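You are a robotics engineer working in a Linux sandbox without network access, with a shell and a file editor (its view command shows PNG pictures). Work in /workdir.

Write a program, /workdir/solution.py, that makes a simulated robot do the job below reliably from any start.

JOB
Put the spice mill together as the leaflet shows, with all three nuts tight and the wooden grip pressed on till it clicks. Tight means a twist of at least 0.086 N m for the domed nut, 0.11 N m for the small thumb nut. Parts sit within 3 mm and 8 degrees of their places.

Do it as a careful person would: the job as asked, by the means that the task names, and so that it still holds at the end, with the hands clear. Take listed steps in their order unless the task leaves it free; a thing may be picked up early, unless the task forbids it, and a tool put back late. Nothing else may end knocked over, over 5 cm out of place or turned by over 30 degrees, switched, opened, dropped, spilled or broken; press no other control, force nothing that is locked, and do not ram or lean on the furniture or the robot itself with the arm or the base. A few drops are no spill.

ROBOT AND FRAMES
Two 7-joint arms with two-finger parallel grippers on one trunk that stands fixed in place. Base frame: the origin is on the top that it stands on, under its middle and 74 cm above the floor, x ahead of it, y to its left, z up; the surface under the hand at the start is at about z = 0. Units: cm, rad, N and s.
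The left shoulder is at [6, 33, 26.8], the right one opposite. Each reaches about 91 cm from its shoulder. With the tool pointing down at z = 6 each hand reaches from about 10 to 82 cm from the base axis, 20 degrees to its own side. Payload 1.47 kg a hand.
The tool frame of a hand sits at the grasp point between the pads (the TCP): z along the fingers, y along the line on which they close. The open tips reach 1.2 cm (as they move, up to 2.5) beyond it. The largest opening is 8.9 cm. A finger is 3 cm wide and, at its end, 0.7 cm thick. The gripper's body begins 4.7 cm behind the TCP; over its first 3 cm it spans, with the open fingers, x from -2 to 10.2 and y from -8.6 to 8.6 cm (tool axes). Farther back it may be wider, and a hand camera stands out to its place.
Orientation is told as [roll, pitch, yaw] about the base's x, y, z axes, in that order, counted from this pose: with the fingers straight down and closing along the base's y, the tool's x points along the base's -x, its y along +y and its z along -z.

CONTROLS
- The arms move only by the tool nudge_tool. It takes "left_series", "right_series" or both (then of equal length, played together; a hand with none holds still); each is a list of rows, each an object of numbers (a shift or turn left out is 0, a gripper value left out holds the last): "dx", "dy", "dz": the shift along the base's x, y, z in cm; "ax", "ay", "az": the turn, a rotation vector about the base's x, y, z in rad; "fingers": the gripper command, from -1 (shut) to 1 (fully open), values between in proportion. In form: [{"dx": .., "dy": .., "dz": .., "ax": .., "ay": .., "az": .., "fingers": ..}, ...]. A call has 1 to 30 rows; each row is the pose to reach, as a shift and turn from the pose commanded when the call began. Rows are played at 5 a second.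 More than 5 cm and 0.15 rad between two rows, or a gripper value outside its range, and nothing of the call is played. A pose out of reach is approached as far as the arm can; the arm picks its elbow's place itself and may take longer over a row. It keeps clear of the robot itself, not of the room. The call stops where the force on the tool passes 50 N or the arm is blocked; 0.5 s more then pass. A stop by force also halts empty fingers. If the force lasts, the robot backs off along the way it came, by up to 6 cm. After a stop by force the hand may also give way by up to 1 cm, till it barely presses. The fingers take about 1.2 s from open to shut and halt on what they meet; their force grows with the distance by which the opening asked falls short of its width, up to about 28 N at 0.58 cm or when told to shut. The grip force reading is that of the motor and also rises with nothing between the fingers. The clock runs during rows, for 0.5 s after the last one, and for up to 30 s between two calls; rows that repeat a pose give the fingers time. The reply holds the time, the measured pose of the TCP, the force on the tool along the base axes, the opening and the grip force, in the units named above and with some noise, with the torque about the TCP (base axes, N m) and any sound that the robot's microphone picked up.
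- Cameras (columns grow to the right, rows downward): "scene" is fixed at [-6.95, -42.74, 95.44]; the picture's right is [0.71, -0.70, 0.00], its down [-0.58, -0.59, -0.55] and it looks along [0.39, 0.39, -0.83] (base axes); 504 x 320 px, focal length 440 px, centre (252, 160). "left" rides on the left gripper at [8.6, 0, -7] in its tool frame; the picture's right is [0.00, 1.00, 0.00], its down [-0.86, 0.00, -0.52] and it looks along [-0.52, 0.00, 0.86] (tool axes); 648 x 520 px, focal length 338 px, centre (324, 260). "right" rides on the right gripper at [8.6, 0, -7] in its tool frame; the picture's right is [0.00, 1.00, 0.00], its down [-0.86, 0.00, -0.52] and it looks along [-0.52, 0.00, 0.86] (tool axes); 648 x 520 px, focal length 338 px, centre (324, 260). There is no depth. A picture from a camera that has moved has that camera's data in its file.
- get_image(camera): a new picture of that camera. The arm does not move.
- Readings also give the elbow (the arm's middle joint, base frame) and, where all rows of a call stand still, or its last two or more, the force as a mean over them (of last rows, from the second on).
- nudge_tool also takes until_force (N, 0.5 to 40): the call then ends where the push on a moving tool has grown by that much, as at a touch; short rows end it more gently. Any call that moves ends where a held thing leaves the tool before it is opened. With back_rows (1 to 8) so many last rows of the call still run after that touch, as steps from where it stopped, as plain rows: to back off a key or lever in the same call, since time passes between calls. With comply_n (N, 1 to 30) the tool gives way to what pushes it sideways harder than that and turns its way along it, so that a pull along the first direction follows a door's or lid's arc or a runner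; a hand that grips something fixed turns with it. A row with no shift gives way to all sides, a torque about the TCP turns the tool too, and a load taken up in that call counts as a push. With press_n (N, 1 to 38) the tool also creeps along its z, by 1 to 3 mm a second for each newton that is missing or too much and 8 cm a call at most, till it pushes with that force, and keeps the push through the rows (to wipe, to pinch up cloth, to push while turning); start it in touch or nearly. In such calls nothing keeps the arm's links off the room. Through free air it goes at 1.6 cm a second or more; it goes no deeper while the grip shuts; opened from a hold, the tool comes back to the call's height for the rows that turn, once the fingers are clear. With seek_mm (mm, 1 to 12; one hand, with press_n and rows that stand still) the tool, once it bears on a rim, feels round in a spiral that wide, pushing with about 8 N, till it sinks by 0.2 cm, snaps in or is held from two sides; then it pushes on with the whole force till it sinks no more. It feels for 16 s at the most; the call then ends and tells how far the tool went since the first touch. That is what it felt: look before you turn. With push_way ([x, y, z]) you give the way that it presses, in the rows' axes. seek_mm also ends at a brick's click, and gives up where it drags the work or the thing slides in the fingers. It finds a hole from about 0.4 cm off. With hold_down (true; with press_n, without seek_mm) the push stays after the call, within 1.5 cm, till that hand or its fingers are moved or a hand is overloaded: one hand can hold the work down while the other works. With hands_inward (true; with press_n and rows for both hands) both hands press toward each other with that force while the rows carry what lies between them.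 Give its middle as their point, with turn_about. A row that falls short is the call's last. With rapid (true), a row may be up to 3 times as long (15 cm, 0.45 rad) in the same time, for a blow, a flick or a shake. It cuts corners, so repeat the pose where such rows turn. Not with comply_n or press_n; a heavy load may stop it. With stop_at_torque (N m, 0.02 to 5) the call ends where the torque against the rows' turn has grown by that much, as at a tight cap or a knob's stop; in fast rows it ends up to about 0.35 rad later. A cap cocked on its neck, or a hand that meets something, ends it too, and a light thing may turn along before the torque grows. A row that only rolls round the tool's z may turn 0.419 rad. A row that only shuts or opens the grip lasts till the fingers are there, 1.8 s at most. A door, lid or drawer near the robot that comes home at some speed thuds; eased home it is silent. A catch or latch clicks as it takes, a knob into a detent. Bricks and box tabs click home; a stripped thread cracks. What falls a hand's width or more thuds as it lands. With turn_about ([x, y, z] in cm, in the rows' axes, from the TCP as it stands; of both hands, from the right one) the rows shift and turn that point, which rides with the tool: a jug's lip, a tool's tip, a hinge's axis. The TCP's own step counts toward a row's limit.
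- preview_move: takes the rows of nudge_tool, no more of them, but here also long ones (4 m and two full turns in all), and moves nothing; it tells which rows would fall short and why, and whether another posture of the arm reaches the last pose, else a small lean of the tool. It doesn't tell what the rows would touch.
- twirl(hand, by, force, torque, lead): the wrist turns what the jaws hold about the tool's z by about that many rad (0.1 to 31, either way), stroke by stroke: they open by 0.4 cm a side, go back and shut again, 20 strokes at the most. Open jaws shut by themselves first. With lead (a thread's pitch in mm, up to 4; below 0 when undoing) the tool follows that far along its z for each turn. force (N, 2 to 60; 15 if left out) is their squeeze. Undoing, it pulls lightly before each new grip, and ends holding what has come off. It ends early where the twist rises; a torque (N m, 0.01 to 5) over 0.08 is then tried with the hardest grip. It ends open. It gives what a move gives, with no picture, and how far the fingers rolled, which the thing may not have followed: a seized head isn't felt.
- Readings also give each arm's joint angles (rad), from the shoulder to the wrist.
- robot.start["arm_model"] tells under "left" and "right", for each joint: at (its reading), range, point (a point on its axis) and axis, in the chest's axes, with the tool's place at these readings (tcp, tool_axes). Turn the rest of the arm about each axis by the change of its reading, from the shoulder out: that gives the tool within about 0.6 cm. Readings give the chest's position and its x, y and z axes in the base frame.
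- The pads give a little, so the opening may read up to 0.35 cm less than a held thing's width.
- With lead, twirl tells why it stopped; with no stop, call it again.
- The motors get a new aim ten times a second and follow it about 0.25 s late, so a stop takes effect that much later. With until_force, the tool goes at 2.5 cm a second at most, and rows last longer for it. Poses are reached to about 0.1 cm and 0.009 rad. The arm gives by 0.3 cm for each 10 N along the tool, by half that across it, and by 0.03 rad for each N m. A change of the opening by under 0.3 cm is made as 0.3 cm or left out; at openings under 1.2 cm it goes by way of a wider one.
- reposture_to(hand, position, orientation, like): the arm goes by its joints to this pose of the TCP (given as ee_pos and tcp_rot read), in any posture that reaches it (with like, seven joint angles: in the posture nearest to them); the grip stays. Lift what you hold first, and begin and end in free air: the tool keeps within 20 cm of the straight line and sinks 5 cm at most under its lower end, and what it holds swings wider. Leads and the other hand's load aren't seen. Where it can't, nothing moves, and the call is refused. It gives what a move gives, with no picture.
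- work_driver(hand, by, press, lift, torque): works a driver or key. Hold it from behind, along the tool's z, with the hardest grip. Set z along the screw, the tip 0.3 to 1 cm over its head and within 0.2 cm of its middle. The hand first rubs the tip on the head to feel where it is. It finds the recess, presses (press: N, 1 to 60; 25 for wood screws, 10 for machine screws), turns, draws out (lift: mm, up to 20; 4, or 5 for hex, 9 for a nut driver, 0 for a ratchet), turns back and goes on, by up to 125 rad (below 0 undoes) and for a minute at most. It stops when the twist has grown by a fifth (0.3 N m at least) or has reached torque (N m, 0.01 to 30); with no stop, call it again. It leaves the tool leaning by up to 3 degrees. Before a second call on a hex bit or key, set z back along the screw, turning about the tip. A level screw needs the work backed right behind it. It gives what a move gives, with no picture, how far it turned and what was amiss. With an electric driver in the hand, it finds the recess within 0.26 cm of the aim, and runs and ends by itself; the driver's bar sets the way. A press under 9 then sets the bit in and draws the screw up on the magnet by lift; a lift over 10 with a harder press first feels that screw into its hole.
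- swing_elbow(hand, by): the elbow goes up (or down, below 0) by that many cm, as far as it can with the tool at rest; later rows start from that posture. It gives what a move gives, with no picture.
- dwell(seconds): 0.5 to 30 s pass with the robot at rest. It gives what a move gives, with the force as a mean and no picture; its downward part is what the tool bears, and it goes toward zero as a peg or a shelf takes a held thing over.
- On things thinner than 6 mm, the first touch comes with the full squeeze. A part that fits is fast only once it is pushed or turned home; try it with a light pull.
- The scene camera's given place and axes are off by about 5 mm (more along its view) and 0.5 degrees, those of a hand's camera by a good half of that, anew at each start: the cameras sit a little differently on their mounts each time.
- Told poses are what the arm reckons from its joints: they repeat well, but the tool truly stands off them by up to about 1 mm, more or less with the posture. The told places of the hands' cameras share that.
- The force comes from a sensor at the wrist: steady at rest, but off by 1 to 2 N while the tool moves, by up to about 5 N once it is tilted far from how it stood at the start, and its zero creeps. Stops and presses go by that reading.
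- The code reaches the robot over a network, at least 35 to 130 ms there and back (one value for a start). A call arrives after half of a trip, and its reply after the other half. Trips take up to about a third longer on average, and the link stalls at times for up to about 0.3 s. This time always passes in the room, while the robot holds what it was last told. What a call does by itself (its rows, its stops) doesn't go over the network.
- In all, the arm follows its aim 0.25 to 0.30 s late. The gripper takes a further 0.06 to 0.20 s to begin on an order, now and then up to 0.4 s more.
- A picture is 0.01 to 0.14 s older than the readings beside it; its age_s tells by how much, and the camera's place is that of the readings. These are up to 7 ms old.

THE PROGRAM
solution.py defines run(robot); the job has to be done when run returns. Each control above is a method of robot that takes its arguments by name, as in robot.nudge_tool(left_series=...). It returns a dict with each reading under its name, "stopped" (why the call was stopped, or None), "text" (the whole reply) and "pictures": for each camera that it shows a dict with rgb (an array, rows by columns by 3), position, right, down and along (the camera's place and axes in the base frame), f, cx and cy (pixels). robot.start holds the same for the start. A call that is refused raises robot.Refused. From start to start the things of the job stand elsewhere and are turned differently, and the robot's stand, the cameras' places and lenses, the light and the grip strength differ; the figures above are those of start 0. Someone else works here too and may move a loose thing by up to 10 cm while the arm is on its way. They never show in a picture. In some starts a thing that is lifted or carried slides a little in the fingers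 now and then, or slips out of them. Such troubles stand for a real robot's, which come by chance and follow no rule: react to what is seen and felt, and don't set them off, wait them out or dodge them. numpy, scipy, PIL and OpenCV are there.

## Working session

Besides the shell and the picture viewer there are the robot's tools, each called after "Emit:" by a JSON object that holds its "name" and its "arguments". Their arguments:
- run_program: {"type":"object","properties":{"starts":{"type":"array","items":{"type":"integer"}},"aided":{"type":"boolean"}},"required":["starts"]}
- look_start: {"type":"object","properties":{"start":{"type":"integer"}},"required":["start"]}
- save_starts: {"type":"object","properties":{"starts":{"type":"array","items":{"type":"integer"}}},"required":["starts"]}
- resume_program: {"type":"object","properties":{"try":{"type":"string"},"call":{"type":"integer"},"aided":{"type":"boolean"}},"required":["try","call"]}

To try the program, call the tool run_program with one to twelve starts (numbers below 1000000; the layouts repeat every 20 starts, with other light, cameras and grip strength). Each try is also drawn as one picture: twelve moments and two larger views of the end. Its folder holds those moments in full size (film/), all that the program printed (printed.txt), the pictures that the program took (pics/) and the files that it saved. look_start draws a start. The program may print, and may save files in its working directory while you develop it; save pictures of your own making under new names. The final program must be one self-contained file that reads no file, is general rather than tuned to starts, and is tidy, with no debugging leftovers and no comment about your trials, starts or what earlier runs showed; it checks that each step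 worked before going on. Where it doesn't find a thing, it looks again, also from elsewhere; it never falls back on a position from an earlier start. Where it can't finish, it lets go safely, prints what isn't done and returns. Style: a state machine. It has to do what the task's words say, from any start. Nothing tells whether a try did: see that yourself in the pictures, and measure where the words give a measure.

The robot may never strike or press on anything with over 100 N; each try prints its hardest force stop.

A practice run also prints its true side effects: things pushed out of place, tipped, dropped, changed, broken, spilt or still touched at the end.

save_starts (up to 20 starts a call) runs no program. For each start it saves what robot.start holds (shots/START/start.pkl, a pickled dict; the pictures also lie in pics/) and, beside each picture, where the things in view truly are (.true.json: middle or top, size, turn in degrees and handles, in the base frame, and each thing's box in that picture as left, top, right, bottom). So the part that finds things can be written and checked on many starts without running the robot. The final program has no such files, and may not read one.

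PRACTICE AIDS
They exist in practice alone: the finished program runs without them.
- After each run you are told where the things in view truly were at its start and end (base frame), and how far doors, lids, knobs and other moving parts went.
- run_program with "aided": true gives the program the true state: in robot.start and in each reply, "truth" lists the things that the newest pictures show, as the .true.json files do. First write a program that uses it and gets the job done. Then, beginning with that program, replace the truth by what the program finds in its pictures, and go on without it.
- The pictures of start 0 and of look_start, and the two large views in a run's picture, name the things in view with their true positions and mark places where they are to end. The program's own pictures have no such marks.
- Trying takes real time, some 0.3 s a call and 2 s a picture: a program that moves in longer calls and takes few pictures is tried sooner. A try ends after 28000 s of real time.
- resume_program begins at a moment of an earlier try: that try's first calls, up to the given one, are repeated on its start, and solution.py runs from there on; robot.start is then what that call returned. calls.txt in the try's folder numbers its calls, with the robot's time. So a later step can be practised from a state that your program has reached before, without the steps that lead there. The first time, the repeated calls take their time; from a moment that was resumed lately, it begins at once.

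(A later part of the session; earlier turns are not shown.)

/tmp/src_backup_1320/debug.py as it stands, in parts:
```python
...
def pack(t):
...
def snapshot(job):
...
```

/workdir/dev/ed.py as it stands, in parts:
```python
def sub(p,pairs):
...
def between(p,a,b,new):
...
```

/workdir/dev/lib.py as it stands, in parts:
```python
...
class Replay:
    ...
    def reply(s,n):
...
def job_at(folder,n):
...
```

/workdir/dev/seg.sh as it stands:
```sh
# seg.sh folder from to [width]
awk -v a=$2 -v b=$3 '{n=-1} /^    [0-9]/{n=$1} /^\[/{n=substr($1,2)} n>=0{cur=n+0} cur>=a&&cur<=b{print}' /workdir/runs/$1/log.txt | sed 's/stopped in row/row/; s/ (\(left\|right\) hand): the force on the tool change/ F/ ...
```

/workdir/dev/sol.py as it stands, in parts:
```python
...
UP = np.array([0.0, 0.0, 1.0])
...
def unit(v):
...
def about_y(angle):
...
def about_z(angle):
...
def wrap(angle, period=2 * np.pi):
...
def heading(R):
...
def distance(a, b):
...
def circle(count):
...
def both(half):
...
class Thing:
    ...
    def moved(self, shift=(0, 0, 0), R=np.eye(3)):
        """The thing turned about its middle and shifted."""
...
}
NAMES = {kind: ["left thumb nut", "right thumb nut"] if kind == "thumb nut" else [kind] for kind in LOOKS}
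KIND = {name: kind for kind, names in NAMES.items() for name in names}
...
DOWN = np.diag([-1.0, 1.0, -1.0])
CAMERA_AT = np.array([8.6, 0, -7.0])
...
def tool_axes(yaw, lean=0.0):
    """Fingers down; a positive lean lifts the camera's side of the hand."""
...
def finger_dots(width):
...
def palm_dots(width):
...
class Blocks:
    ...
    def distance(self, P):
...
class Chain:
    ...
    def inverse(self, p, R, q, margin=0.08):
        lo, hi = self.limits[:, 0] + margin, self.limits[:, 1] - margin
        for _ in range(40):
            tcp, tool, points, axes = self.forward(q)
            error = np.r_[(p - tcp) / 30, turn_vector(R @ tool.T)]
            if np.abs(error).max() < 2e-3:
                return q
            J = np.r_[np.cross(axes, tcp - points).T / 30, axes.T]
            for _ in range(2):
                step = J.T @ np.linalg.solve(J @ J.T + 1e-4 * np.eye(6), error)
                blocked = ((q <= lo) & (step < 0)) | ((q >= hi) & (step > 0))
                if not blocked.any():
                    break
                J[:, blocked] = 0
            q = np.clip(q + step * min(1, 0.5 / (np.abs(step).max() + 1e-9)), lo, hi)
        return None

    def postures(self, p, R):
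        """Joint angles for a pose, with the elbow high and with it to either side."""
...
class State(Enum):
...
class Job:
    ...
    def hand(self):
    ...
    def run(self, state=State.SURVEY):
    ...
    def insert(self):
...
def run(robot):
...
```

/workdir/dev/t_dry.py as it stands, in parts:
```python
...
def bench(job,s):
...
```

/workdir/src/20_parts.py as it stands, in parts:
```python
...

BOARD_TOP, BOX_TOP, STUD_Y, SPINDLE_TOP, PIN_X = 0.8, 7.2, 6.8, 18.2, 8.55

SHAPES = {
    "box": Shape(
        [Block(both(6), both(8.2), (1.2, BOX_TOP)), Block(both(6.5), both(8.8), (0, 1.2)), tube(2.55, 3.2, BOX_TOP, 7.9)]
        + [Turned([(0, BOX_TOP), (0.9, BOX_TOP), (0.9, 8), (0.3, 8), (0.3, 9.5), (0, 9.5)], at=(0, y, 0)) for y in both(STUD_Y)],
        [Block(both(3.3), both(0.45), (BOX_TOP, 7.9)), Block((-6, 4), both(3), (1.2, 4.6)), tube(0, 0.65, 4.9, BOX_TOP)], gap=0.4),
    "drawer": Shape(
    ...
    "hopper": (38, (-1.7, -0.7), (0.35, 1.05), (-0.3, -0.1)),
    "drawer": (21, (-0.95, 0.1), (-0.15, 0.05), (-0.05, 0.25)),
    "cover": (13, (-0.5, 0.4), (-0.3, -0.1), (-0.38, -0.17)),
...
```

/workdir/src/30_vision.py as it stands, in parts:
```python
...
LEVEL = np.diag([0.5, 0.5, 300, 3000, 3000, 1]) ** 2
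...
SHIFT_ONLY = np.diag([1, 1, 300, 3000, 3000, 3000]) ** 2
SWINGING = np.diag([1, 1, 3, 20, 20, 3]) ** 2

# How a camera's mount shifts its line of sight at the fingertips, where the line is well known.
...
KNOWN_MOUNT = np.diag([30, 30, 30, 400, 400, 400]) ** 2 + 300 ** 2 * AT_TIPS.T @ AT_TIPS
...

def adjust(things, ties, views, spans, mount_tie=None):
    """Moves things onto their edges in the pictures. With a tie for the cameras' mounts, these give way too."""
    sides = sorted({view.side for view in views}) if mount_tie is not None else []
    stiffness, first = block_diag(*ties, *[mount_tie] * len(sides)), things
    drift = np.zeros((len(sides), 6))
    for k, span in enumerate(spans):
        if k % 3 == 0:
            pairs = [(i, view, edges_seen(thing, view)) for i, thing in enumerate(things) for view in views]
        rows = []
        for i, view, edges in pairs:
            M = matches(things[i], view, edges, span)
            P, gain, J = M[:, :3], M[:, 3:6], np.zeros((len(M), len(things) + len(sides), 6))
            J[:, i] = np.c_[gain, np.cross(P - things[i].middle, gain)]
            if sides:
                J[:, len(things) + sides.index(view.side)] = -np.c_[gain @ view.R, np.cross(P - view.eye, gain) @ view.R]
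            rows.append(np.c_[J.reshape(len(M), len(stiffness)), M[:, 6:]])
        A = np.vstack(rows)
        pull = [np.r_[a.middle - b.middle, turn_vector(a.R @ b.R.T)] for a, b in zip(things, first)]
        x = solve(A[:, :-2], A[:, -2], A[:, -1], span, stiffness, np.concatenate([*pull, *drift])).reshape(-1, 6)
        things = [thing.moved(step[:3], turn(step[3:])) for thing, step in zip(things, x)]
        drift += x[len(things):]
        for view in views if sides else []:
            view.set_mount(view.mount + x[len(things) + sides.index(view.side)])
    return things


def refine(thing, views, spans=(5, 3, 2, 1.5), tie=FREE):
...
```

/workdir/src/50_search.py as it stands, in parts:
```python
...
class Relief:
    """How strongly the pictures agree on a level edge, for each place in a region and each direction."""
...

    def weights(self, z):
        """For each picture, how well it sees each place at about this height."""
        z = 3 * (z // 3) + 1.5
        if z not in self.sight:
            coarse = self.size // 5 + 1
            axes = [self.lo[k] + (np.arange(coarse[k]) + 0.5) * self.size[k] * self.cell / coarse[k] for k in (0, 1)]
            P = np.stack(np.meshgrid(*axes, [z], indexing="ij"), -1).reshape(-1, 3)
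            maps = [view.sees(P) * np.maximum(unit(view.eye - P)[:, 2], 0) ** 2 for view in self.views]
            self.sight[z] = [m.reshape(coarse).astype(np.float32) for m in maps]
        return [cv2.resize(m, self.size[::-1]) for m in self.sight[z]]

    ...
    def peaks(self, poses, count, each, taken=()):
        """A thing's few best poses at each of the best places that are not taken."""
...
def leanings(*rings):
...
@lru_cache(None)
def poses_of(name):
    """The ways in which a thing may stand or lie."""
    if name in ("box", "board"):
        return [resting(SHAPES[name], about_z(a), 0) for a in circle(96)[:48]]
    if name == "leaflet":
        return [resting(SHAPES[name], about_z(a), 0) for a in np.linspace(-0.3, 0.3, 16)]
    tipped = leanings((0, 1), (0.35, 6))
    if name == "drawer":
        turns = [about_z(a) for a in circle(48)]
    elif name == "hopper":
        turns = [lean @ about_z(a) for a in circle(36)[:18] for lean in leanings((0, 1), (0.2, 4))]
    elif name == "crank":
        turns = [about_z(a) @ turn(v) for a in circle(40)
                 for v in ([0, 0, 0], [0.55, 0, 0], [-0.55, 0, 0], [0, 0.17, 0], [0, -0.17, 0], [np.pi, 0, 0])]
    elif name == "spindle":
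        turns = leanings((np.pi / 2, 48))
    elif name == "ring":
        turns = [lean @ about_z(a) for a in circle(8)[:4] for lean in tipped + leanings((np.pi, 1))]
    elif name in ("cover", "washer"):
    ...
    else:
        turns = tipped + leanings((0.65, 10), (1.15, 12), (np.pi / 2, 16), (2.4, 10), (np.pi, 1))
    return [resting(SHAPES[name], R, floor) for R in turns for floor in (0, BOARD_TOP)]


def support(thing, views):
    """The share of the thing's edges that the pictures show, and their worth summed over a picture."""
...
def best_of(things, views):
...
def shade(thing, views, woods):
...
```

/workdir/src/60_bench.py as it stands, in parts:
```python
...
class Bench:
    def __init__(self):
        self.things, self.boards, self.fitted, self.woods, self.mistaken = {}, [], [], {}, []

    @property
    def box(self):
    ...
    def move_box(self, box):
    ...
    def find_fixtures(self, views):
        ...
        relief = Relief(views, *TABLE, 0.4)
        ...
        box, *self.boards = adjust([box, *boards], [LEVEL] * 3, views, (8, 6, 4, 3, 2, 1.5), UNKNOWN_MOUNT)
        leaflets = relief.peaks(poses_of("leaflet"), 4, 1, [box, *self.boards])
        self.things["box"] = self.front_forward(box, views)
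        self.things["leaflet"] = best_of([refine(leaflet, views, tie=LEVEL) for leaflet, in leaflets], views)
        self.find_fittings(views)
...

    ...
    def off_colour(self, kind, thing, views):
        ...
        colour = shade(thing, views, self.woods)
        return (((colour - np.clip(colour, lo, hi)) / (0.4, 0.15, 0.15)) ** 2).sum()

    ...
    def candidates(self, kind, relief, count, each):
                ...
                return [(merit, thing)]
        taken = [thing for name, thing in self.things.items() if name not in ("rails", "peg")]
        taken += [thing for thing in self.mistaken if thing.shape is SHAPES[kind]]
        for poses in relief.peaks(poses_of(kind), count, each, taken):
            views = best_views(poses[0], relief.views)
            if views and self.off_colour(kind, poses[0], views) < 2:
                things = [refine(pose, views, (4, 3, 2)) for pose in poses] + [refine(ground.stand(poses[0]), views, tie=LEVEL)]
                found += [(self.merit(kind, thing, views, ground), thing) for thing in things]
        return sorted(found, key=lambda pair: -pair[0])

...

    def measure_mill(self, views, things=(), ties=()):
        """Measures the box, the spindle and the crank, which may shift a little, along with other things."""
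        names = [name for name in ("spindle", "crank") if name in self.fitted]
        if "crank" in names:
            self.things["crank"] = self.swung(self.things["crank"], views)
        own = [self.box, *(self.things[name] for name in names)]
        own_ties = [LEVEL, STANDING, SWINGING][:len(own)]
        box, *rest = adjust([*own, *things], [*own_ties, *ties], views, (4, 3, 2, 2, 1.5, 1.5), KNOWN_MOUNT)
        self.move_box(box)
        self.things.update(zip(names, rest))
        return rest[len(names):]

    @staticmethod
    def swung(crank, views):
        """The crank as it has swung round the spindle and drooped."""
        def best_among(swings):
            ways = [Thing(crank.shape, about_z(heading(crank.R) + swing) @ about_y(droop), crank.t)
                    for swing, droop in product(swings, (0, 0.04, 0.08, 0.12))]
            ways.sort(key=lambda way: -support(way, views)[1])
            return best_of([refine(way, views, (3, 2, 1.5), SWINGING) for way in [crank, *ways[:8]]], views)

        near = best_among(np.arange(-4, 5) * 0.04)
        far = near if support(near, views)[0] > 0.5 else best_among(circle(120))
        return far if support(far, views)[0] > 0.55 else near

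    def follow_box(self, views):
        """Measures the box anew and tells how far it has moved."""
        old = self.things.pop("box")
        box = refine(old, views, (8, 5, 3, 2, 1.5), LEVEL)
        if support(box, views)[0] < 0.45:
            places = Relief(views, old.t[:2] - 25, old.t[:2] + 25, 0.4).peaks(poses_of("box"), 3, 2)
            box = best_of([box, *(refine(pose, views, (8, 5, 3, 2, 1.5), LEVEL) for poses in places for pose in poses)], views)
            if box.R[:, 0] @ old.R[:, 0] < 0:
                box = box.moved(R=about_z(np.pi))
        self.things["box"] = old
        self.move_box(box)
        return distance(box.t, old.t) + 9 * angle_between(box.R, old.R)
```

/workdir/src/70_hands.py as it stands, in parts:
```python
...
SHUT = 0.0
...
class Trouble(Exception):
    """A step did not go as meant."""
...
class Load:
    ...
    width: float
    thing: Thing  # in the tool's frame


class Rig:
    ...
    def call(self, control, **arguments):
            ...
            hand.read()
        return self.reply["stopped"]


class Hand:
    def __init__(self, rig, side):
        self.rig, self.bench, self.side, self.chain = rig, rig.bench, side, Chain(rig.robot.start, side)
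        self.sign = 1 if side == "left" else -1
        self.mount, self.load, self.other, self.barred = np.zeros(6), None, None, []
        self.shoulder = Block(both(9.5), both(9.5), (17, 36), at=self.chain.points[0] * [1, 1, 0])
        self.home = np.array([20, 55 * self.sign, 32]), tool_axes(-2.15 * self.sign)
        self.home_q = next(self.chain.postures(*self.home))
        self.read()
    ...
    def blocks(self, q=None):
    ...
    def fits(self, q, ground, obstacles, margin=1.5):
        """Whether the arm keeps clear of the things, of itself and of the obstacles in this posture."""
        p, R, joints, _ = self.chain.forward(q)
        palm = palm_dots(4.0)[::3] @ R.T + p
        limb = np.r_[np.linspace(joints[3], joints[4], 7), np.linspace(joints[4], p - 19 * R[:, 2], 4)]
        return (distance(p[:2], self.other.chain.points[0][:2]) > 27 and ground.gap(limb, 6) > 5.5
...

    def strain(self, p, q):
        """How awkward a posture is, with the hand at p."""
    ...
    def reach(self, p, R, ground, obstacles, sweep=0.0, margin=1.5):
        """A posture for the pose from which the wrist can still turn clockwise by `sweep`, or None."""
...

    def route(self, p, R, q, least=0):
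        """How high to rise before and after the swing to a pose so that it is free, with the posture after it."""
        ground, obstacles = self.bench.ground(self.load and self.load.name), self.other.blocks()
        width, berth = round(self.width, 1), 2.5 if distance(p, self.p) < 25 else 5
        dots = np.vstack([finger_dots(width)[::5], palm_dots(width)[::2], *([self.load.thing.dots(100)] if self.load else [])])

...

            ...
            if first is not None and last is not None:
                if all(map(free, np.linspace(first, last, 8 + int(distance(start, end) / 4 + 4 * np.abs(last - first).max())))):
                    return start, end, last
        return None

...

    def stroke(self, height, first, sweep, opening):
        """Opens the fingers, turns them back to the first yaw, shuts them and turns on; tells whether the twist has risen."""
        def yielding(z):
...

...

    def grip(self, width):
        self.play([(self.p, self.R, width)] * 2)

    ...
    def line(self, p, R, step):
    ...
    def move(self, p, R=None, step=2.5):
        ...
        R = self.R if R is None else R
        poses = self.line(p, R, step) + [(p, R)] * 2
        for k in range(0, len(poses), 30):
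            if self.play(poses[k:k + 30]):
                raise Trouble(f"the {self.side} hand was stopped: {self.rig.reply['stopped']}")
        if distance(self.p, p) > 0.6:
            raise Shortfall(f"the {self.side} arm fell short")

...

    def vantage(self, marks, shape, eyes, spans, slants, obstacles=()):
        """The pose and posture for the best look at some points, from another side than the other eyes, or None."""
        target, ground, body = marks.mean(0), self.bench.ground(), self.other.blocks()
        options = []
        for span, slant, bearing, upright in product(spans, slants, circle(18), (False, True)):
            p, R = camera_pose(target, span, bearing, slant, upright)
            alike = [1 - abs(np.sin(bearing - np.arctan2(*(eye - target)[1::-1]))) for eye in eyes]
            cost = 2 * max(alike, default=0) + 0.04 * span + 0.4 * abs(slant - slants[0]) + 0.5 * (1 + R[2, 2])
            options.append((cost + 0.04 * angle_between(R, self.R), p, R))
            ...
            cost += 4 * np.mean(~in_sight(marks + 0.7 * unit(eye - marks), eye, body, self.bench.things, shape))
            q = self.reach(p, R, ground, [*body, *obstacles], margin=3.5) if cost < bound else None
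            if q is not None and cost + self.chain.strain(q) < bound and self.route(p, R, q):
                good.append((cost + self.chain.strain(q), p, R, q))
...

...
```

```bash
cd /workdir; cat dev/build.py; export OMP_NUM_THREADS=1 OPENBLAS_NUM_THREADS=1; cat > dev/t_collect.py <<'E'
"""replays tries with the source that made them and keeps what each measure began with"""
from lib import *
out=[]
for folder in sys.argv[2:]:
    snaps=sorted(int(f.split('_')[-1][:-4]) for f in glob.glob(f'/workdir/runs/{folder}/snap_*.pkl'))
    for k,nxt in zip(snaps,snaps[1:]+[10**6]):
        job=job_at(folder,k); r=job.rig.robot; old=job.measure; mem={}
        def measure(views,job=job,old=old,mem=mem,r=r):
            load=job.hand.load
            if mem.get('load') is not load: mem.update(load=load,anchor=pack(load.thing),first=True)
            e=dict(folder=folder,n=r.n,count=len(views),snap=snapshot(job),step=job.step.name,side=job.hand.side,anchor=mem['anchor'],width=load.width,first=mem['first'],truth=r.truth,stage=job.stage)
            mem['first']=False
            try: old(views); e['old']=pack(job.part); e['oldbox']=pack(job.bench.box)
            finally: out.append(e)
        job.measure=measure
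        def stop(): raise EOFError
        job.finish=lambda:None
        job.done=stop
        try: job.run(State.NEXT_PART)
        except EOFError as e: pass
    print(folder,len(out),flush=True)
pickle.dump(out,open(sys.argv[1],'wb'))
E
(python dev/t_collect.py /tmp/meas_a.pkl 028_start20 028_start23 028_start25 028_start27 028_start29 > /tmp/a.txt 2>&1 &) ; (python dev/t_collect.py /tmp/meas_b.pkl 028_start30 028_start33 028_start34 028_start36 028_start37 028_start38 > /tmp/b.txt 2>&1 &); sleep 20; cat /tmp/a.txt /tmp/b.txt
```

```text
import glob,sys
def source(debug=None):
    s=''.join(open(f).read() for f in sorted(glob.glob('/workdir/src/[0-9]*.py')))
    for d in (debug.split(',') if debug else []): s+='\n\n'+open(f'/workdir/src/{d}.py').read()
    return s.rstrip('\n')+'\n'
if __name__=='__main__':
    s=source(sys.argv[1] if len(sys.argv)>1 else None)
    for a in sys.argv[2:]:
        k=a.split('=')[0]; assert f'\n{k} = None\n' in s; s=s.replace(f'\n{k} = None\n',f'\n{k} = {a.split("=",1)[1]}\n')
    compile(s,'s','exec'); open('/workdir/solution.py','w').write(s)
```

```bash
cd /workdir; cat /tmp/a.txt /tmp/b.txt; bash dev/seg.sh 028_start25 468 545 150 | grep -v "^\[" | sed 's/right thumb nut/RTN/; s/cpu [0-9.]*//' | cut -c1-120
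```

```text
CARRY: the right arm did not get there: None
SET_DOWN: the right thumb nut slipped out
LINE_UP: the right thumb nut is not seen in the hand
LINE_UP: the right thumb nut is not seen in the hand
LINE_UP: the right thumb nut is not seen in the hand
SCREW: refused: row 1 steps farther than a row can; nothing moved
SCREW: refused: row 1 steps farther than a row can; nothing moved
SCREW: refused: row 1 steps farther than a row can; nothing moved
SCREW: refused: row 1 steps farther than a row can; nothing moved
SCREW: refused: row 1 steps farther than a row can; nothing moved
PRESS_ON: the right arm fell short
CARRY: the right arm did not get there: None
028_start20 42
SCREW: refused: row 1 steps farther than a row can; nothing moved
SCREW: refused: row 1 steps farther than a row can; nothing moved
SCREW: refused: row 1 steps farther than a row can; nothing moved
SCREW: refused: row 1 steps farther than a row can; nothing moved
028_start30 20
SCREW: refused: row 1 steps farther than a row can; nothing moved
028_start33 35
468 l reposture_to  p 39.61,-4.73,23.62 r 0.00,0.00,2.57 w 2.12 F -0.5,0.1,-0.9 Tz -0.010
469 r 2  p 20.01,-54.97,32.04 r -0.00,0.00,2.15 w 0.00 F -0.2,0.2,-0.1 Tz -0.010
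470 r reposture_to  p 32.93,-16.24,28.38 r 0.00,-0.43,1.05 w 0.00 F -0.1,0.7,-0.4 Tz -0.030
  => LINE_UP  RTN at [39.52 -4.69 21.34] tilt 0 yaw -168 | err [ 0.02 -0.09  0.14] tilt 1 yaw -16
473 l 3  p 39.70,-4.62,23.60 r 0.00,0.00,2.58 w 2.12 F -0.4,0.2,-1.1 Tz 0.000
474 l 26 uf=3 p 39.75,-4.76,13.40 r 0.00,0.00,2.58 w 2.12 F -0.6,-0.3,-1.0 Tz 0.000
477 l 3  p 40.01,-4.91,13.67 r 0.00,0.00,2.57 w 2.12 F -0.4,-0.3,-1.2 Tz 0.000
480 l 3  p 40.05,-4.83,13.78 r -0.01,0.00,2.58 w 2.12 F -0.6,-0.3,-1.1 Tz 0.000
  => INSERT  RTN at [39.63 -4.63 11.22] tilt 0 yaw -167 | err [-0.17  0.17  0.02] tilt 1 yaw -16
481 l 13 uf=3 p 40.04,-4.82,12.95 r -0.01,0.00,2.58 w 2.12 F -0.6,-0.5,-0.1 Tz 0.000 STOP row 8 Fd 
  => START_THREAD  RTN at [39.62 -4.62 10.39] tilt 0 yaw -167 | err [-0.18  0.18 -0.81] tilt 1 yaw -16
482 l 18 press_n=4 p 39.16,-5.04,12.93 r -0.01,-0.00,0.54 w 2.12 F -1.3,-0.2,3.1 Tz 0.000
483 l 3  p 39.21,-5.01,12.93 r -0.01,0.00,0.54 w 2.12 F -1.4,-1.0,2.1 Tz 0.000
484 l 3  p 39.28,-4.91,13.01 r -0.01,-0.00,0.54 w 2.12 F -0.4,0.1,-0.5 Tz 0.000
485 l 3  p 39.26,-4.91,13.23 r -0.01,-0.00,0.54 w 2.12 F -0.6,-0.5,-1.0 Tz -0.010
486 l 3  p 39.25,-4.85,13.38 r -0.01,-0.00,0.54 w 2.12 F -0.9,-0.1,-0.8 Tz 0.000
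487 l 3  p 39.24,-4.88,13.57 r -0.01,-0.00,0.54 w 2.12 F -0.9,-0.1,-1.0 Tz 0.000
488 l 3  p 39.22,-4.88,14.12 r -0.01,-0.00,0.54 w 2.12 F -0.7,0.0,-1.0 Tz -0.010
  => LINE_UP  RTN at [39.6  -4.59 11.56] tilt 0 yaw 76 | err [-0.2   0.21  0.36] tilt 1 yaw -16
489 l 19  p 40.08,-4.87,14.11 r 0.00,0.00,2.57 w 2.12 F -0.4,-0.1,-1.1 Tz 0.000
490 l 2 uf=3 p 39.91,-4.88,13.70 r 0.00,0.00,2.56 w 2.12 F -0.4,-0.3,-0.9 Tz 0.000
493 l 3  p 40.06,-4.86,13.73 r 0.00,0.00,2.57 w 2.12 F -0.6,-0.3,-0.7 Tz 0.000
  => INSERT  RTN at [39.63 -4.69 11.19] tilt 0 yaw -168 | err [-0.17  0.11 -0.11] tilt 1 yaw -16
494 l 13 uf=3 p 40.07,-4.87,12.93 r 0.00,0.00,2.57 w 2.12 F -0.2,-0.5,-0.3 Tz 0.000 STOP row 8 Fd 
  => START_THREAD  RTN at [39.64 -4.7  10.39] tilt 0 yaw -168 | err [-0.16  0.1  -0.91] tilt 1 yaw -16
495 l 18 press_n=4 p 39.24,-5.04,12.93 r 0.00,0.00,0.53 w 2.12 F -2.5,0.3,3.8 Tz 0.010
496 l 3  p 39.29,-4.99,12.93 r -0.00,0.00,0.53 w 2.12 F -1.5,-1.3,2.2 Tz 0.000
497 l 3  p 39.27,-4.94,13.04 r 0.00,0.00,0.53 w 2.12 F -0.6,-0.2,-0.9 Tz 0.000
498 l 3  p 39.25,-4.94,13.25 r 0.00,0.00,0.53 w 2.12 F -0.7,-0.2,-1.0 Tz 0.000
499 l 3  p 39.26,-4.93,13.39 r 0.00,0.00,0.53 w 2.12 F -0.6,-0.3,-0.7 Tz 0.000
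500 l 3  p 39.27,-4.92,13.56 r 0.00,0.00,0.53 w 2.12 F -0.9,-0.1,-0.7 Tz 0.000
501 l 3  p 39.23,-4.88,14.12 r 0.00,0.00,0.53 w 2.12 F -0.6,0.0,-0.9 Tz 0.000
  => LINE_UP  RTN at [39.58 -4.57 11.58] tilt 0 yaw 76 | err [-0.22  0.23  0.28] tilt 1 yaw -16
502 l 19  p 40.09,-4.86,14.20 r 0.01,0.00,2.57 w 2.12 F -0.6,-0.1,-1.1 Tz 0.000
503 l 2 uf=3 p 40.02,-4.83,13.59 r 0.01,0.00,2.57 w 2.12 F -0.3,-0.1,-0.7 Tz 0.000
506 l 3  p 40.03,-4.84,13.60 r -0.00,0.00,2.58 w 2.12 F -0.6,-0.1,-0.6 Tz 0.000
  => INSERT  RTN at [39.63 -4.71 11.14] tilt 0 yaw -167 | err [-0.17 -0.01 -0.06] tilt 0 yaw -16
507 l 12 uf=3 p 39.87,-4.74,12.81 r -0.00,-0.00,2.58 w 2.12 F -0.9,0.6,-0.4 Tz 0.000 STOP row 8 Fd 
  => START_THREAD  RTN at [39.47 -4.61 10.35] tilt 0 yaw -167 | err [-0.33  0.09 -0.85] tilt 0 yaw -16
508 l 18 press_n=4 p 39.36,-4.81,12.78 r 0.00,0.00,0.54 w 2.12 F -1.7,4.8,2.9 Tz 0.020
509 l 3  p 39.35,-4.83,12.81 r -0.00,0.00,0.54 w 2.12 F -0.3,3.0,0.4 Tz 0.010
510 l 3  p 39.21,-4.92,12.90 r -0.00,0.00,0.53 w 2.12 F -0.6,-0.3,-0.9 Tz -0.010
511 l 3  p 39.19,-4.95,13.09 r -0.00,0.00,0.53 w 2.12 F -0.7,-0.2,-1.1 Tz 0.000
512 l 3  p 39.18,-4.93,13.28 r -0.00,0.00,0.53 w 2.12 F -0.7,-0.2,-0.6 Tz 0.000
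513 l 3  p 39.21,-4.95,13.47 r -0.00,0.00,0.53 w 2.12 F -0.8,-0.3,-1.1 Tz -0.010
514 l 3  p 39.29,-4.97,14.05 r -0.00,0.00,0.53 w 2.12 F -0.8,-0.1,-0.9 Tz 0.000
  => LINE_UP  RTN at [39.58 -4.68 11.59] tilt 0 yaw 76 | err [-0.22  0.02  0.39] tilt 0 yaw -16
515 l 19  p 39.91,-4.85,14.05 r 0.00,0.00,2.57 w 2.12 F -0.5,-0.2,-0.8 Tz 0.000
516 l 2 uf=3 p 40.03,-4.69,13.58 r 0.00,0.00,2.57 w 2.12 F -0.8,0.3,-0.8 Tz 0.000
519 l 3  p 39.96,-4.78,13.60 r 0.00,0.00,2.57 w 2.12 F -0.6,-0.2,-0.9 Tz 0.000
  => INSERT  RTN at [39.6  -4.72 11.17] tilt 0 yaw -168 | err [-0.2  -0.22 -0.03] tilt 5 yaw -17
520 l 12 uf=3 p 39.93,-4.76,12.49 r 0.00,0.00,2.57 w 2.12 F -1.0,0.2,-0.1 Tz 0.000 STOP row 9 Fd 
  => START_THREAD  RTN at [39.57 -4.7  10.06] tilt 0 yaw -168 | err [-0.23 -0.2  -1.14] tilt 5 yaw -17
521 l 18 press_n=4 p 39.40,-4.78,12.49 r 0.01,-0.01,0.54 w 2.12 F -1.8,4.8,3.5 Tz 0.020
522 l 3  p 39.40,-4.77,12.49 r 0.01,-0.01,0.53 w 2.12 F 0.2,2.3,0.4 Tz 0.000
523 l 3  p 39.41,-4.77,12.53 r 0.01,-0.00,0.53 w 2.12 F -0.1,2.3,-1.9 Tz 0.000
524 l 3  p 39.35,-4.86,12.73 r 0.01,-0.00,0.53 w 2.12 F -1.3,2.3,-0.9 Tz 0.000
525 l 3  p 39.36,-4.92,12.98 r 0.00,-0.00,0.53 w 2.12 F -0.7,-0.5,-0.8 Tz 0.000
526 l 3  p 39.35,-4.94,13.17 r 0.00,-0.00,0.53 w 2.12 F -0.8,-0.2,-0.9 Tz 0.000
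527 l 3  p 39.37,-4.99,13.80 r 0.00,-0.00,0.53 w 2.12 F -0.4,-0.1,-1.0 Tz -0.010
  => LINE_UP  RTN at [39.6  -4.68 11.38] tilt 0 yaw 76 | err [-0.2  -0.18  0.18] tilt 5 yaw -17
528 l 19  p 39.90,-4.70,13.78 r -0.00,0.00,2.57 w 2.12 F -1.0,-0.1,-1.0 Tz -0.010
529 l 1 uf=3 p 39.97,-4.75,13.55 r -0.00,0.00,2.57 w 2.12 F -0.7,-0.1,-1.4 Tz 0.000
532 l 3  p 39.96,-4.74,13.54 r -0.00,0.00,2.58 w 2.12 F -1.0,-0.1,-1.1 Tz 0.000
  => INSERT  RTN at [39.58 -4.68 11.1 ] tilt 0 yaw -167 | err [-0.22 -0.08  0.  ] tilt 6 yaw -17
533 l 12 uf=3 p 39.97,-4.77,12.47 r -0.00,0.00,2.58 w 2.12 F -0.7,0.0,-0.4 Tz 0.000 STOP row 10 Fd
  => START_THREAD  RTN at [39.59 -4.71 10.03] tilt 0 yaw -167 | err [-0.21 -0.11 -1.07] tilt 6 yaw -17
534 l 18 press_n=4 p 39.45,-4.80,12.47 r 0.01,0.00,0.53 w 2.12 F -2.7,5.5,4.2 Tz 0.020
535 l 3  p 39.44,-4.79,12.47 r 0.01,0.00,0.53 w 2.12 F -1.8,4.4,1.7 Tz 0.010
536 l 3  p 39.44,-4.79,12.50 r 0.01,0.00,0.53 w 2.12 F -0.7,3.0,-1.7 Tz 0.000
537 l 3  p 39.39,-4.86,12.71 r 0.01,0.00,0.53 w 2.12 F -0.9,2.5,-1.0 Tz 0.000
538 l 3  p 39.38,-5.07,13.00 r 0.00,0.00,0.53 w 2.12 F -0.6,0.0,-1.0 Tz 0.000
539 l 3  p 39.38,-5.09,13.16 r 0.00,0.00,0.53 w 2.12 F -0.6,0.0,-1.2 Tz -0.010
540 l 3  p 39.38,-5.05,13.75 r 0.00,0.00,0.53 w 2.12 F -0.9,0.0,-1.1 Tz -0.010
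  => LINE_UP  RTN at [39.6  -4.72 11.31] tilt 0 yaw 75 | err [-0.2  -0.12  0.21] tilt 6 yaw -17
541 l 20  p 39.98,-4.79,13.80 r -0.00,0.00,2.57 w 2.12 F -0.9,0.0,-0.6 Tz -0.010
542 l 1 uf=3 p 39.99,-4.79,13.56 r -0.00,0.00,2.57 w 2.12 F -1.0,0.2,-0.9 Tz 0.000
545 l 3  p 39.89,-4.60,13.39 r -0.00,0.00,2.57 w 2.12 F -1.0,0.0,-1.3 Tz 0.000
```

```bash
cd /workdir; cat /tmp/a.txt /tmp/b.txt | grep ^028; for f in 028_start20 028_start23 027_start0 026_start0; do awk '/START_THREAD domed/{p=1} p{print} p&&/=>/{exit}' runs/$f/log.txt | cut -c1-110; done; bash dev/seg.sh 028_start20 1136 1150 110
```

```text
028_start20 42
028_start23 65
028_start30 20
028_start33 35
[963 1722s] START_THREAD domed nut
    964 l 18 press_n=4 p 38.57,3.87,20.43 r 0.01,0.00,0.18 w 2.55 F 0.2,3.8,3.7 Tz -0.030
    965 l 3  p 38.57,3.91,20.43 r 0.01,0.00,0.19 w 2.55 F 0.0,1.9,-1.6 Tz -0.040
  => SCREW cpu 0.0 domed nut at [38.35  3.9  19.13] tilt 1 yaw 10 | err [-0.05 -0.2  -0.67] tilt 0 yaw 154
[711 1341s] START_THREAD domed nut
    712 l 18 press_n=4 p 35.47,11.59,20.44 r 0.00,0.00,0.17 w 2.52 F -1.5,1.8,3.6 Tz 0.000
    713 l 3  p 35.44,11.62,20.44 r 0.00,-0.00,0.17 w 2.52 F -0.5,0.7,-1.8 Tz -0.010
    714 l 3  p 35.44,11.64,20.54 r 0.00,-0.00,0.17 w 2.52 F -0.7,0.4,-2.5 Tz -0.010
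  => SCREW cpu 0.0 domed nut at [35.36 11.59 19.05] tilt 0 yaw 130 | err [-0.04 -0.11 -0.85] tilt 0 yaw 160
[707 1414s] START_THREAD domed nut
    708 l 18 press_n=4 p 38.46,3.51,20.56 r 0.00,0.08,0.30 w 2.55 F -0.9,2.3,3.4 Tz 0.010
    709 l 5  p 38.09,3.71,21.19 r -0.01,0.08,0.30 w 2.55 F 2.6,-1.5,-6.5 Tz 0.000
  => LINE_UP cpu 0.0 domed nut at [37.78  3.7  19.84] tilt 0 yaw 17 | err [-0.32 -0.    0.04] tilt 5 yaw 186
1136 l reposture_to  p 43.73,35.45,31.45 r 0.00,-0.00,2.13 w 0.00 F -0.7,1.2,0.5 Tz -0.030
1137 l reposture_to  p 38.21,-4.62,25.91 r 0.00,-0.00,0.12 w 0.00 F -0.4,0.9,0.7 Tz -0.010
1138 l 2  p 38.14,-4.69,25.83 r 0.00,-0.00,0.12 w 4.32 F -0.6,0.9,0.6 Tz -0.020
1140 l 3  p 38.09,-4.59,25.93 r 0.00,-0.00,0.12 w 4.32 F -0.7,1.0,0.5 Tz -0.020
1141 l 24 uf=4 p 38.04,-4.63,20.20 r 0.00,-0.00,0.12 w 4.32 F -0.5,1.0,0.8 Tz -0.010
1142 l 2  p 38.04,-4.62,20.21 r 0.00,-0.00,0.12 w 2.60 F -0.8,1.2,0.9 Tz -0.010
1143 l 11 uf=12 p 38.00,-4.62,23.53 r 0.00,-0.00,0.12 w 2.55 F -0.5,3.3,-3.0 Tz -0.040
  => CARRY cpu 0.1 grip at [38.01 -4.62 21.45] tilt 0 yaw 142 | err [0.01 0.08 3.25] tilt 1 yaw 150
[1143 2084s] CARRY grip
1144 l 4  p 38.05,-4.63,28.17 r -0.01,0.00,0.12 w 2.55 F -0.8,1.4,-2.3 Tz 0.000
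1145 l reposture_to  p 37.68,-4.78,28.12 r -0.01,-0.04,0.46 w 2.55 F 0.2,0.4,1.2 Tz -0.090
1146 l 3  p 37.73,-4.63,25.54 r -0.00,-0.05,0.47 w 2.55 F -0.2,1.7,-3.1 Tz -0.060
1147 r 2  p 19.97,-54.99,32.00 r 0.00,-0.00,2.15 w 0.00 F 0.1,-0.5,-0.2 Tz 0.010
1148 r reposture_to  p 44.01,-15.30,31.64 r 0.00,-0.63,2.10 w 0.00 F -0.3,-0.5,-1.4 Tz -0.050
  => LINE_UP cpu 2.9 grip at [38.09 -4.42 23.39] tilt 0 yaw 162 | err [ 0.19  0.08 -0.21] tilt 5 yaw 161
[1150 2092s] LINE_UP grip
```

```bash
cd /workdir; cat > /tmp/e1.py <<'E'
import sys; sys.path.insert(0,'dev')
from ed import *
sub('30_vision.py',[
('''SWINGING = np.diag([1, 1, 3, 20, 20, 3]) ** 2
''','''
# How far a fitted part may shift and turn at its foot, against the box.
LOOSE_SPINDLE, HELD_SPINDLE = (0.04, 0.04, 0.03, 0.02, 0.02, 0.003), (0.04, 0.04, 0.03, 0.004, 0.004, 0.003)
SWINGING = (0.06, 0.06, 0.1, 0.05, 0.05, 0.3)
'''),
('''def adjust(things''','''def jointed(base, parts, plays):
    """One tie for a level base and for parts that have some play on it."""
    rows = np.zeros((len(parts), 6, len(parts) + 1, 6))
    for k, (part, play) in enumerate(zip(parts, plays)):
        for column, thing, sign in ((0, base, -1), (k + 1, part, 1)):
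            rows[k, :, column] = np.eye(6)
            rows[k, :3, column, 3:] = np.cross(np.eye(3), part.t - thing.middle).T
            rows[k, :, column] *= sign / np.array(play)[:, None]
    rows = rows.reshape(-1, 6 * len(parts) + 6)
    return rows.T @ rows + block_diag(LEVEL, np.zeros((len(rows), len(rows))))


def adjust(things'''),
])
sub('20_parts.py',[
('''BOARD_TOP, BOX_TOP, STUD_Y, SPINDLE_TOP, PIN_X = 0.8, 7.2, 6.8, 18.2, 8.55''','''BOARD_TOP, BOX_TOP, STUD_Y, PIN_X = 0.8, 7.2, 6.8, 8.55
SPINDLE_FOOT, CRANK_FOOT, SPINDLE_TOP = 4.9, 16, 18.2'''),
('''"drawer": (21, (-0.95, 0.1), (-0.15, 0.05), (-0.05, 0.25))''','''"drawer": (21, (-0.95, 0.1), (-0.15, 0.2), (-0.05, 0.35))'''),
])
sub('50_search.py',[
('''def poses_of(name):''','''def poses_of(name, floors=(0, BOARD_TOP)):'''),
('''for floor in (0, BOARD_TOP)]''','''for floor in floors]'''),
])
sub('60_bench.py',[
('''self.woods, self.mistaken = {}, [], [], {}, []
''','''self.woods, self.mistaken = {}, [], [], {}, []
        self.leniency = 1.0
'''),
('''        leaflets = relief.peaks(poses_of("leaflet"), 4, 1, [box, *self.boards])
''','''        leaflets = [refine(leaflet, views, tie=LEVEL) for leaflet, in relief.peaks(poses_of("leaflet"), 8, 1, [box, *self.boards])]
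'''),
('''best_of([refine(leaflet, views, tie=LEVEL) for leaflet, in leaflets], views)''','''max(leaflets, key=lambda leaflet: support(leaflet, views)[0] - 2 * shade(leaflet, views, self.woods)[2])'''),
('''/ (0.4, 0.15, 0.15)) ** 2).sum()''','''/ (0.4, 0.15, 0.15)) ** 2).sum() / self.leniency'''),
('''        taken = [thing for name, thing in self.things.items() if name not in ("rails", "peg")]
        taken += [thing for thing in self.mistaken if thing.shape is SHAPES[kind]]
        for poses in relief.peaks(poses_of(kind), count, each, taken):
''','''        taken = [thing for name, thing in self.things.items() if name not in ("rails", "peg")]
        taken += [thing for thing in self.mistaken if thing.shape is SHAPES[kind]]
        places = relief.peaks(poses_of(kind), count, each, taken)
        if self.fitted and relief.covers(self.box.t):
            top = Relief(relief.views, self.box.t[:2] - 10, self.box.t[:2] + 10, 0.2)
            places += top.peaks(poses_of(kind, (BOX_TOP, BOX_TOP + 0.7)), 3, each)
        for poses in places:
'''),
])
between('60_bench.py','    def measure_mill(','    def follow_box(','''    def measure_mill(self, views, things=(), ties=()):
        """Measures the box with the spindle and the crank, which have some play on it, along with other things."""
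        self.move_box(refine(self.box, views, (5, 3, 2), LEVEL))
        parts, plays = {}, []
        if "spindle" in self.fitted:
            parts["spindle"] = self.leaning_spindle(views)
            plays.append(HELD_SPINDLE if "hopper" in self.fitted else LOOSE_SPINDLE)
        if "crank" in self.fitted:
            parts["crank"] = self.swung(self.things["crank"], views)
            plays.append(SWINGING)
        tie = jointed(self.box, list(parts.values()), plays)
        box, *rest = adjust([self.box, *parts.values(), *things], [tie, *ties], views, (3, 2, 2, 1.5, 1.5, 1.5), KNOWN_MOUNT)
        self.move_box(box)
        self.things.update(zip(parts, rest))
        return rest[len(parts):]

    def in_play(self, part, views, play):
        return refine(part, views, (3, 2, 1.5), jointed(self.box, [part], [play])[6:, 6:])

    def leaning_spindle(self, views):
        """The spindle stands on the box's axis, unless the pictures clearly show it leaning in its bore."""
        upright = Thing(SHAPES["spindle"], about_z(heading(self.things["spindle"].R)), self.box.t + SPINDLE_FOOT * UP)
        if "hopper" in self.fitted:
            return upright
        straight, *leaning = (self.in_play(Thing(upright.shape, R @ upright.R, upright.t), views, LOOSE_SPINDLE)
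                              for R in leanings((0, 1), (0.035, 6)))
        best = best_of(leaning, views)
        return best if support(best, views)[0] > support(straight, views)[0] + 0.15 else upright

    def swung(self, crank, views):
        """The crank as it has swung round the spindle and drooped."""
        def best_among(swings):
            ways = [Thing(crank.shape, about_z(heading(crank.R) + swing) @ about_y(droop), self.box.t + CRANK_FOOT * UP)
                    for swing, droop in product(swings, (0, 0.04, 0.08, 0.12))]
            ways.sort(key=lambda way: -support(way, views)[1])
            return best_of([self.in_play(way, views, SWINGING) for way in ways[:8]], views)

        near = best_among(np.arange(-4, 5) * 0.04)
        far = near if support(near, views)[0] > 0.5 else best_among(circle(120))
        return far if support(far, views)[0] > 0.55 else near

''')
sub('60_bench.py',[
('''        box = refine(old, views, (8, 5, 3, 2, 1.5), LEVEL)
        if support''','''        box = best_of([refine(old.moved(R=about_z(a)), views, (8, 5, 3, 2, 1.5), LEVEL) for a in (0, *both(0.12))], views)
        if support'''),
])
sub('50_search.py',[
('''    def weights(self, z):''','''    def covers(self, point):
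        return ((point[:2] > self.lo - 4) & (point[:2] < self.lo + self.size * self.cell + 4)).all()

    def weights(self, z):'''),
])
sub('70_hands.py',[
('''    thing: Thing  # in the tool's frame
''','''    thing: Thing  # in the tool's frame
    anchor: Thing  # the same, as it was grasped or has clearly slid since
'''),
('''        return self.reply["stopped"]
''','''        return self.reply["stopped"]

    def handiest(self, p, yaws, sweep=0.0):
        """The hand, the tool's axes and the posture that best reach a point from above at one of these yaws."""
        options = [(hand, R, hand.reach(p, R, self.bench.ground(), hand.other.blocks(hand.other.home_q), sweep))
                   for hand in self.hands for R in map(tool_axes, yaws)]
        options = [option for option in options if option[2] is not None]
        if not options:
            raise Trouble("no hand reaches there")
        return min(options, key=lambda option: option[0].strain(p, option[2]))
'''),
('''        palm = palm_dots(4.0)[::3] @ R.T + p
''','''        palm = np.r_[palm_dots(4.0)[::3], finger_dots(2.0)[::15]] @ R.T + p
'''),
('''    def route(self, p, R, q, least=0):
        """How high to rise before and after the swing to a pose so that it is free, with the posture after it."""
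        ground, obstacles = self.bench.ground(self.load and self.load.name), self.other.blocks()
''','''    def route(self, p, R, q, least=0, obstacles=()):
        """How high to rise before and after the swing to a pose so that it is free, with the posture after it."""
        ground, obstacles = self.bench.ground(self.load and self.load.name), [*self.other.blocks(), *obstacles]
'''),
('''                if all(map(free, np.linspace(first, last, 8 + int(distance(start, end) / 4 + 4 * np.abs(last - first).max())))):
                    return start, end, last
''','''                level = np.linspace(first, last, 8 + int(distance(start, end) / 4 + 4 * np.abs(last - first).max()))
                upright = np.r_[np.linspace(self.q, first, 5)[1:-1], np.linspace(last, q, 5)[1:-1]]
                if all(map(free, level)) and all(self.fits(posture, ground, obstacles, 0.5) for posture in upright):
                    return start, end, last
'''),
('''        poses = self.line(p, R, step) + [(p, R)] * 2
        for k in range(0, len(poses), 30):
            if self.play(poses[k:k + 30]):
                raise Trouble(f"the {self.side} hand was stopped: {self.rig.reply['stopped']}")
        if distance(self.p, p) > 0.6:
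''','''        for _ in range(2):
            poses = self.line(p, R, step) + [(p, R)] * 2
            for k in range(0, len(poses), 30):
                if self.play(poses[k:k + 30]):
                    raise Trouble(f"the {self.side} hand was stopped: {self.rig.reply['stopped']}")
            if distance(self.p, p) < 0.3:
                return
        if distance(self.p, p) > 0.6:
'''),
('''    def vantage(self, marks, shape, eyes, spans, slants, obstacles=()):
        """The pose and posture for the best look at some points, from another side than the other eyes, or None."""
        target, ground, body = marks.mean(0), self.bench.ground(), self.other.blocks()
''','''    def vantage(self, marks, shape, eyes, spans, slants, postures=()):
        """The pose and posture for the best look at some points, from another side than the other eyes, or None.

        The other arm may come to stand in the given postures; the look is meant for the first of them."""
        target, ground, body = marks.mean(0), self.bench.ground(), self.other.blocks(*postures[:1])
        obstacles = [blocks for q in (None, *postures) for blocks in self.other.blocks(q)]
'''),
('''            alike = [1 - abs(np.sin(bearing - np.arctan2(*(eye - target)[1::-1]))) for eye in eyes]
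            cost = 2 * max(alike, default=0) +''','''            sides = [(unit(eye - target), unit(p + R @ CAMERA_AT - target)) for eye in eyes]
            alike = [2 - abs(np.sin(bearing - np.arctan2(a[1], a[0]))) - np.linalg.norm(np.cross(a, b)) for a, b in sides]
            cost = 1.2 * max(alike, default=0) +'''),
('''self.reach(p, R, ground, [*body, *obstacles], margin=3.5)''','''self.reach(p, R, ground, obstacles, margin=3.5)'''),
('''and self.route(p, R, q):''','''and self.route(p, R, q, 0, obstacles[2:]):'''),
])
between('70_hands.py','    def stroke(','    def grip(','''    def yielding(self, free_force):
        """The place to which the hand should give way to be rid of a sideways push."""
        return self.p + 0.03 * np.clip(self.force - free_force, -4, 4) * [1, 1, 0]

    def stroke(self, first, sweep, opening, pitch, free_force):
        """Opens the fingers, turns them back to the first yaw, shuts them and turns on; tells whether the twist has risen."""
        yaw, p = first - sweep / 2 + wrap(heading(self.R @ DOWN) - first + sweep / 2), self.yielding(free_force)
        back = np.linspace(yaw, first, int(abs(first - yaw) / 0.38) + 2)
        self.play([(p, tool_axes(a), opening) for a in (yaw, *back)] + [(p, tool_axes(first), SHUT)])
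        if self.width < opening - 1.3:
            raise Trouble("the fingers closed on nothing")
        on = [(self.p - pitch * a / (2 * np.pi) * UP, about_z(-a) @ self.R) for a in np.linspace(0, sweep, 7)[1:]]
        return self.play(on, stop_at_torque=0.1) or self.torque[2] > 0.1

''')
E
python /tmp/e1.py; cat /tmp/a.txt /tmp/b.txt | grep ^028; cat dev/ed.py; top -bn1 | head -12 | tail -6
```

```text
028_start20 42
028_start23 65
028_start30 20
028_start33 35
def sub(p,pairs):
    p='/workdir/src/'+p; s=open(p).read()
    for a,b in pairs:
        assert a in s,(p,a); s=s.replace(a,b)
    open(p,'w').write(s)
def between(p,a,b,new):
    p='/workdir/src/'+p; s=open(p).read(); i=s.index(a); j=s.index(b,i) if b else len(s); open(p,'w').write(s[:i]+new+s[j:])
  PID USER      PR  NI    VIRT    RES    SHR S  %CPU  %MEM     TIME+ COMMAND
 8661 agent     20   0  635248 341540  47632 R  98.4   8.4   3:20.36 python3.13
 8663 agent     20   0  625452 331840  47716 R  98.4   8.1   3:20.81 python3.13
    1 root      10 -10   66604  14112   9928 S   0.0   0.3   2:58.21 process_a+
    2 root      20   0       0      0      0 S   0.0   0.0   0:00.01 kthreadd
    3 root      20   0       0      0      0 S   0.0   0.0   0:00.00 pool_work+
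```

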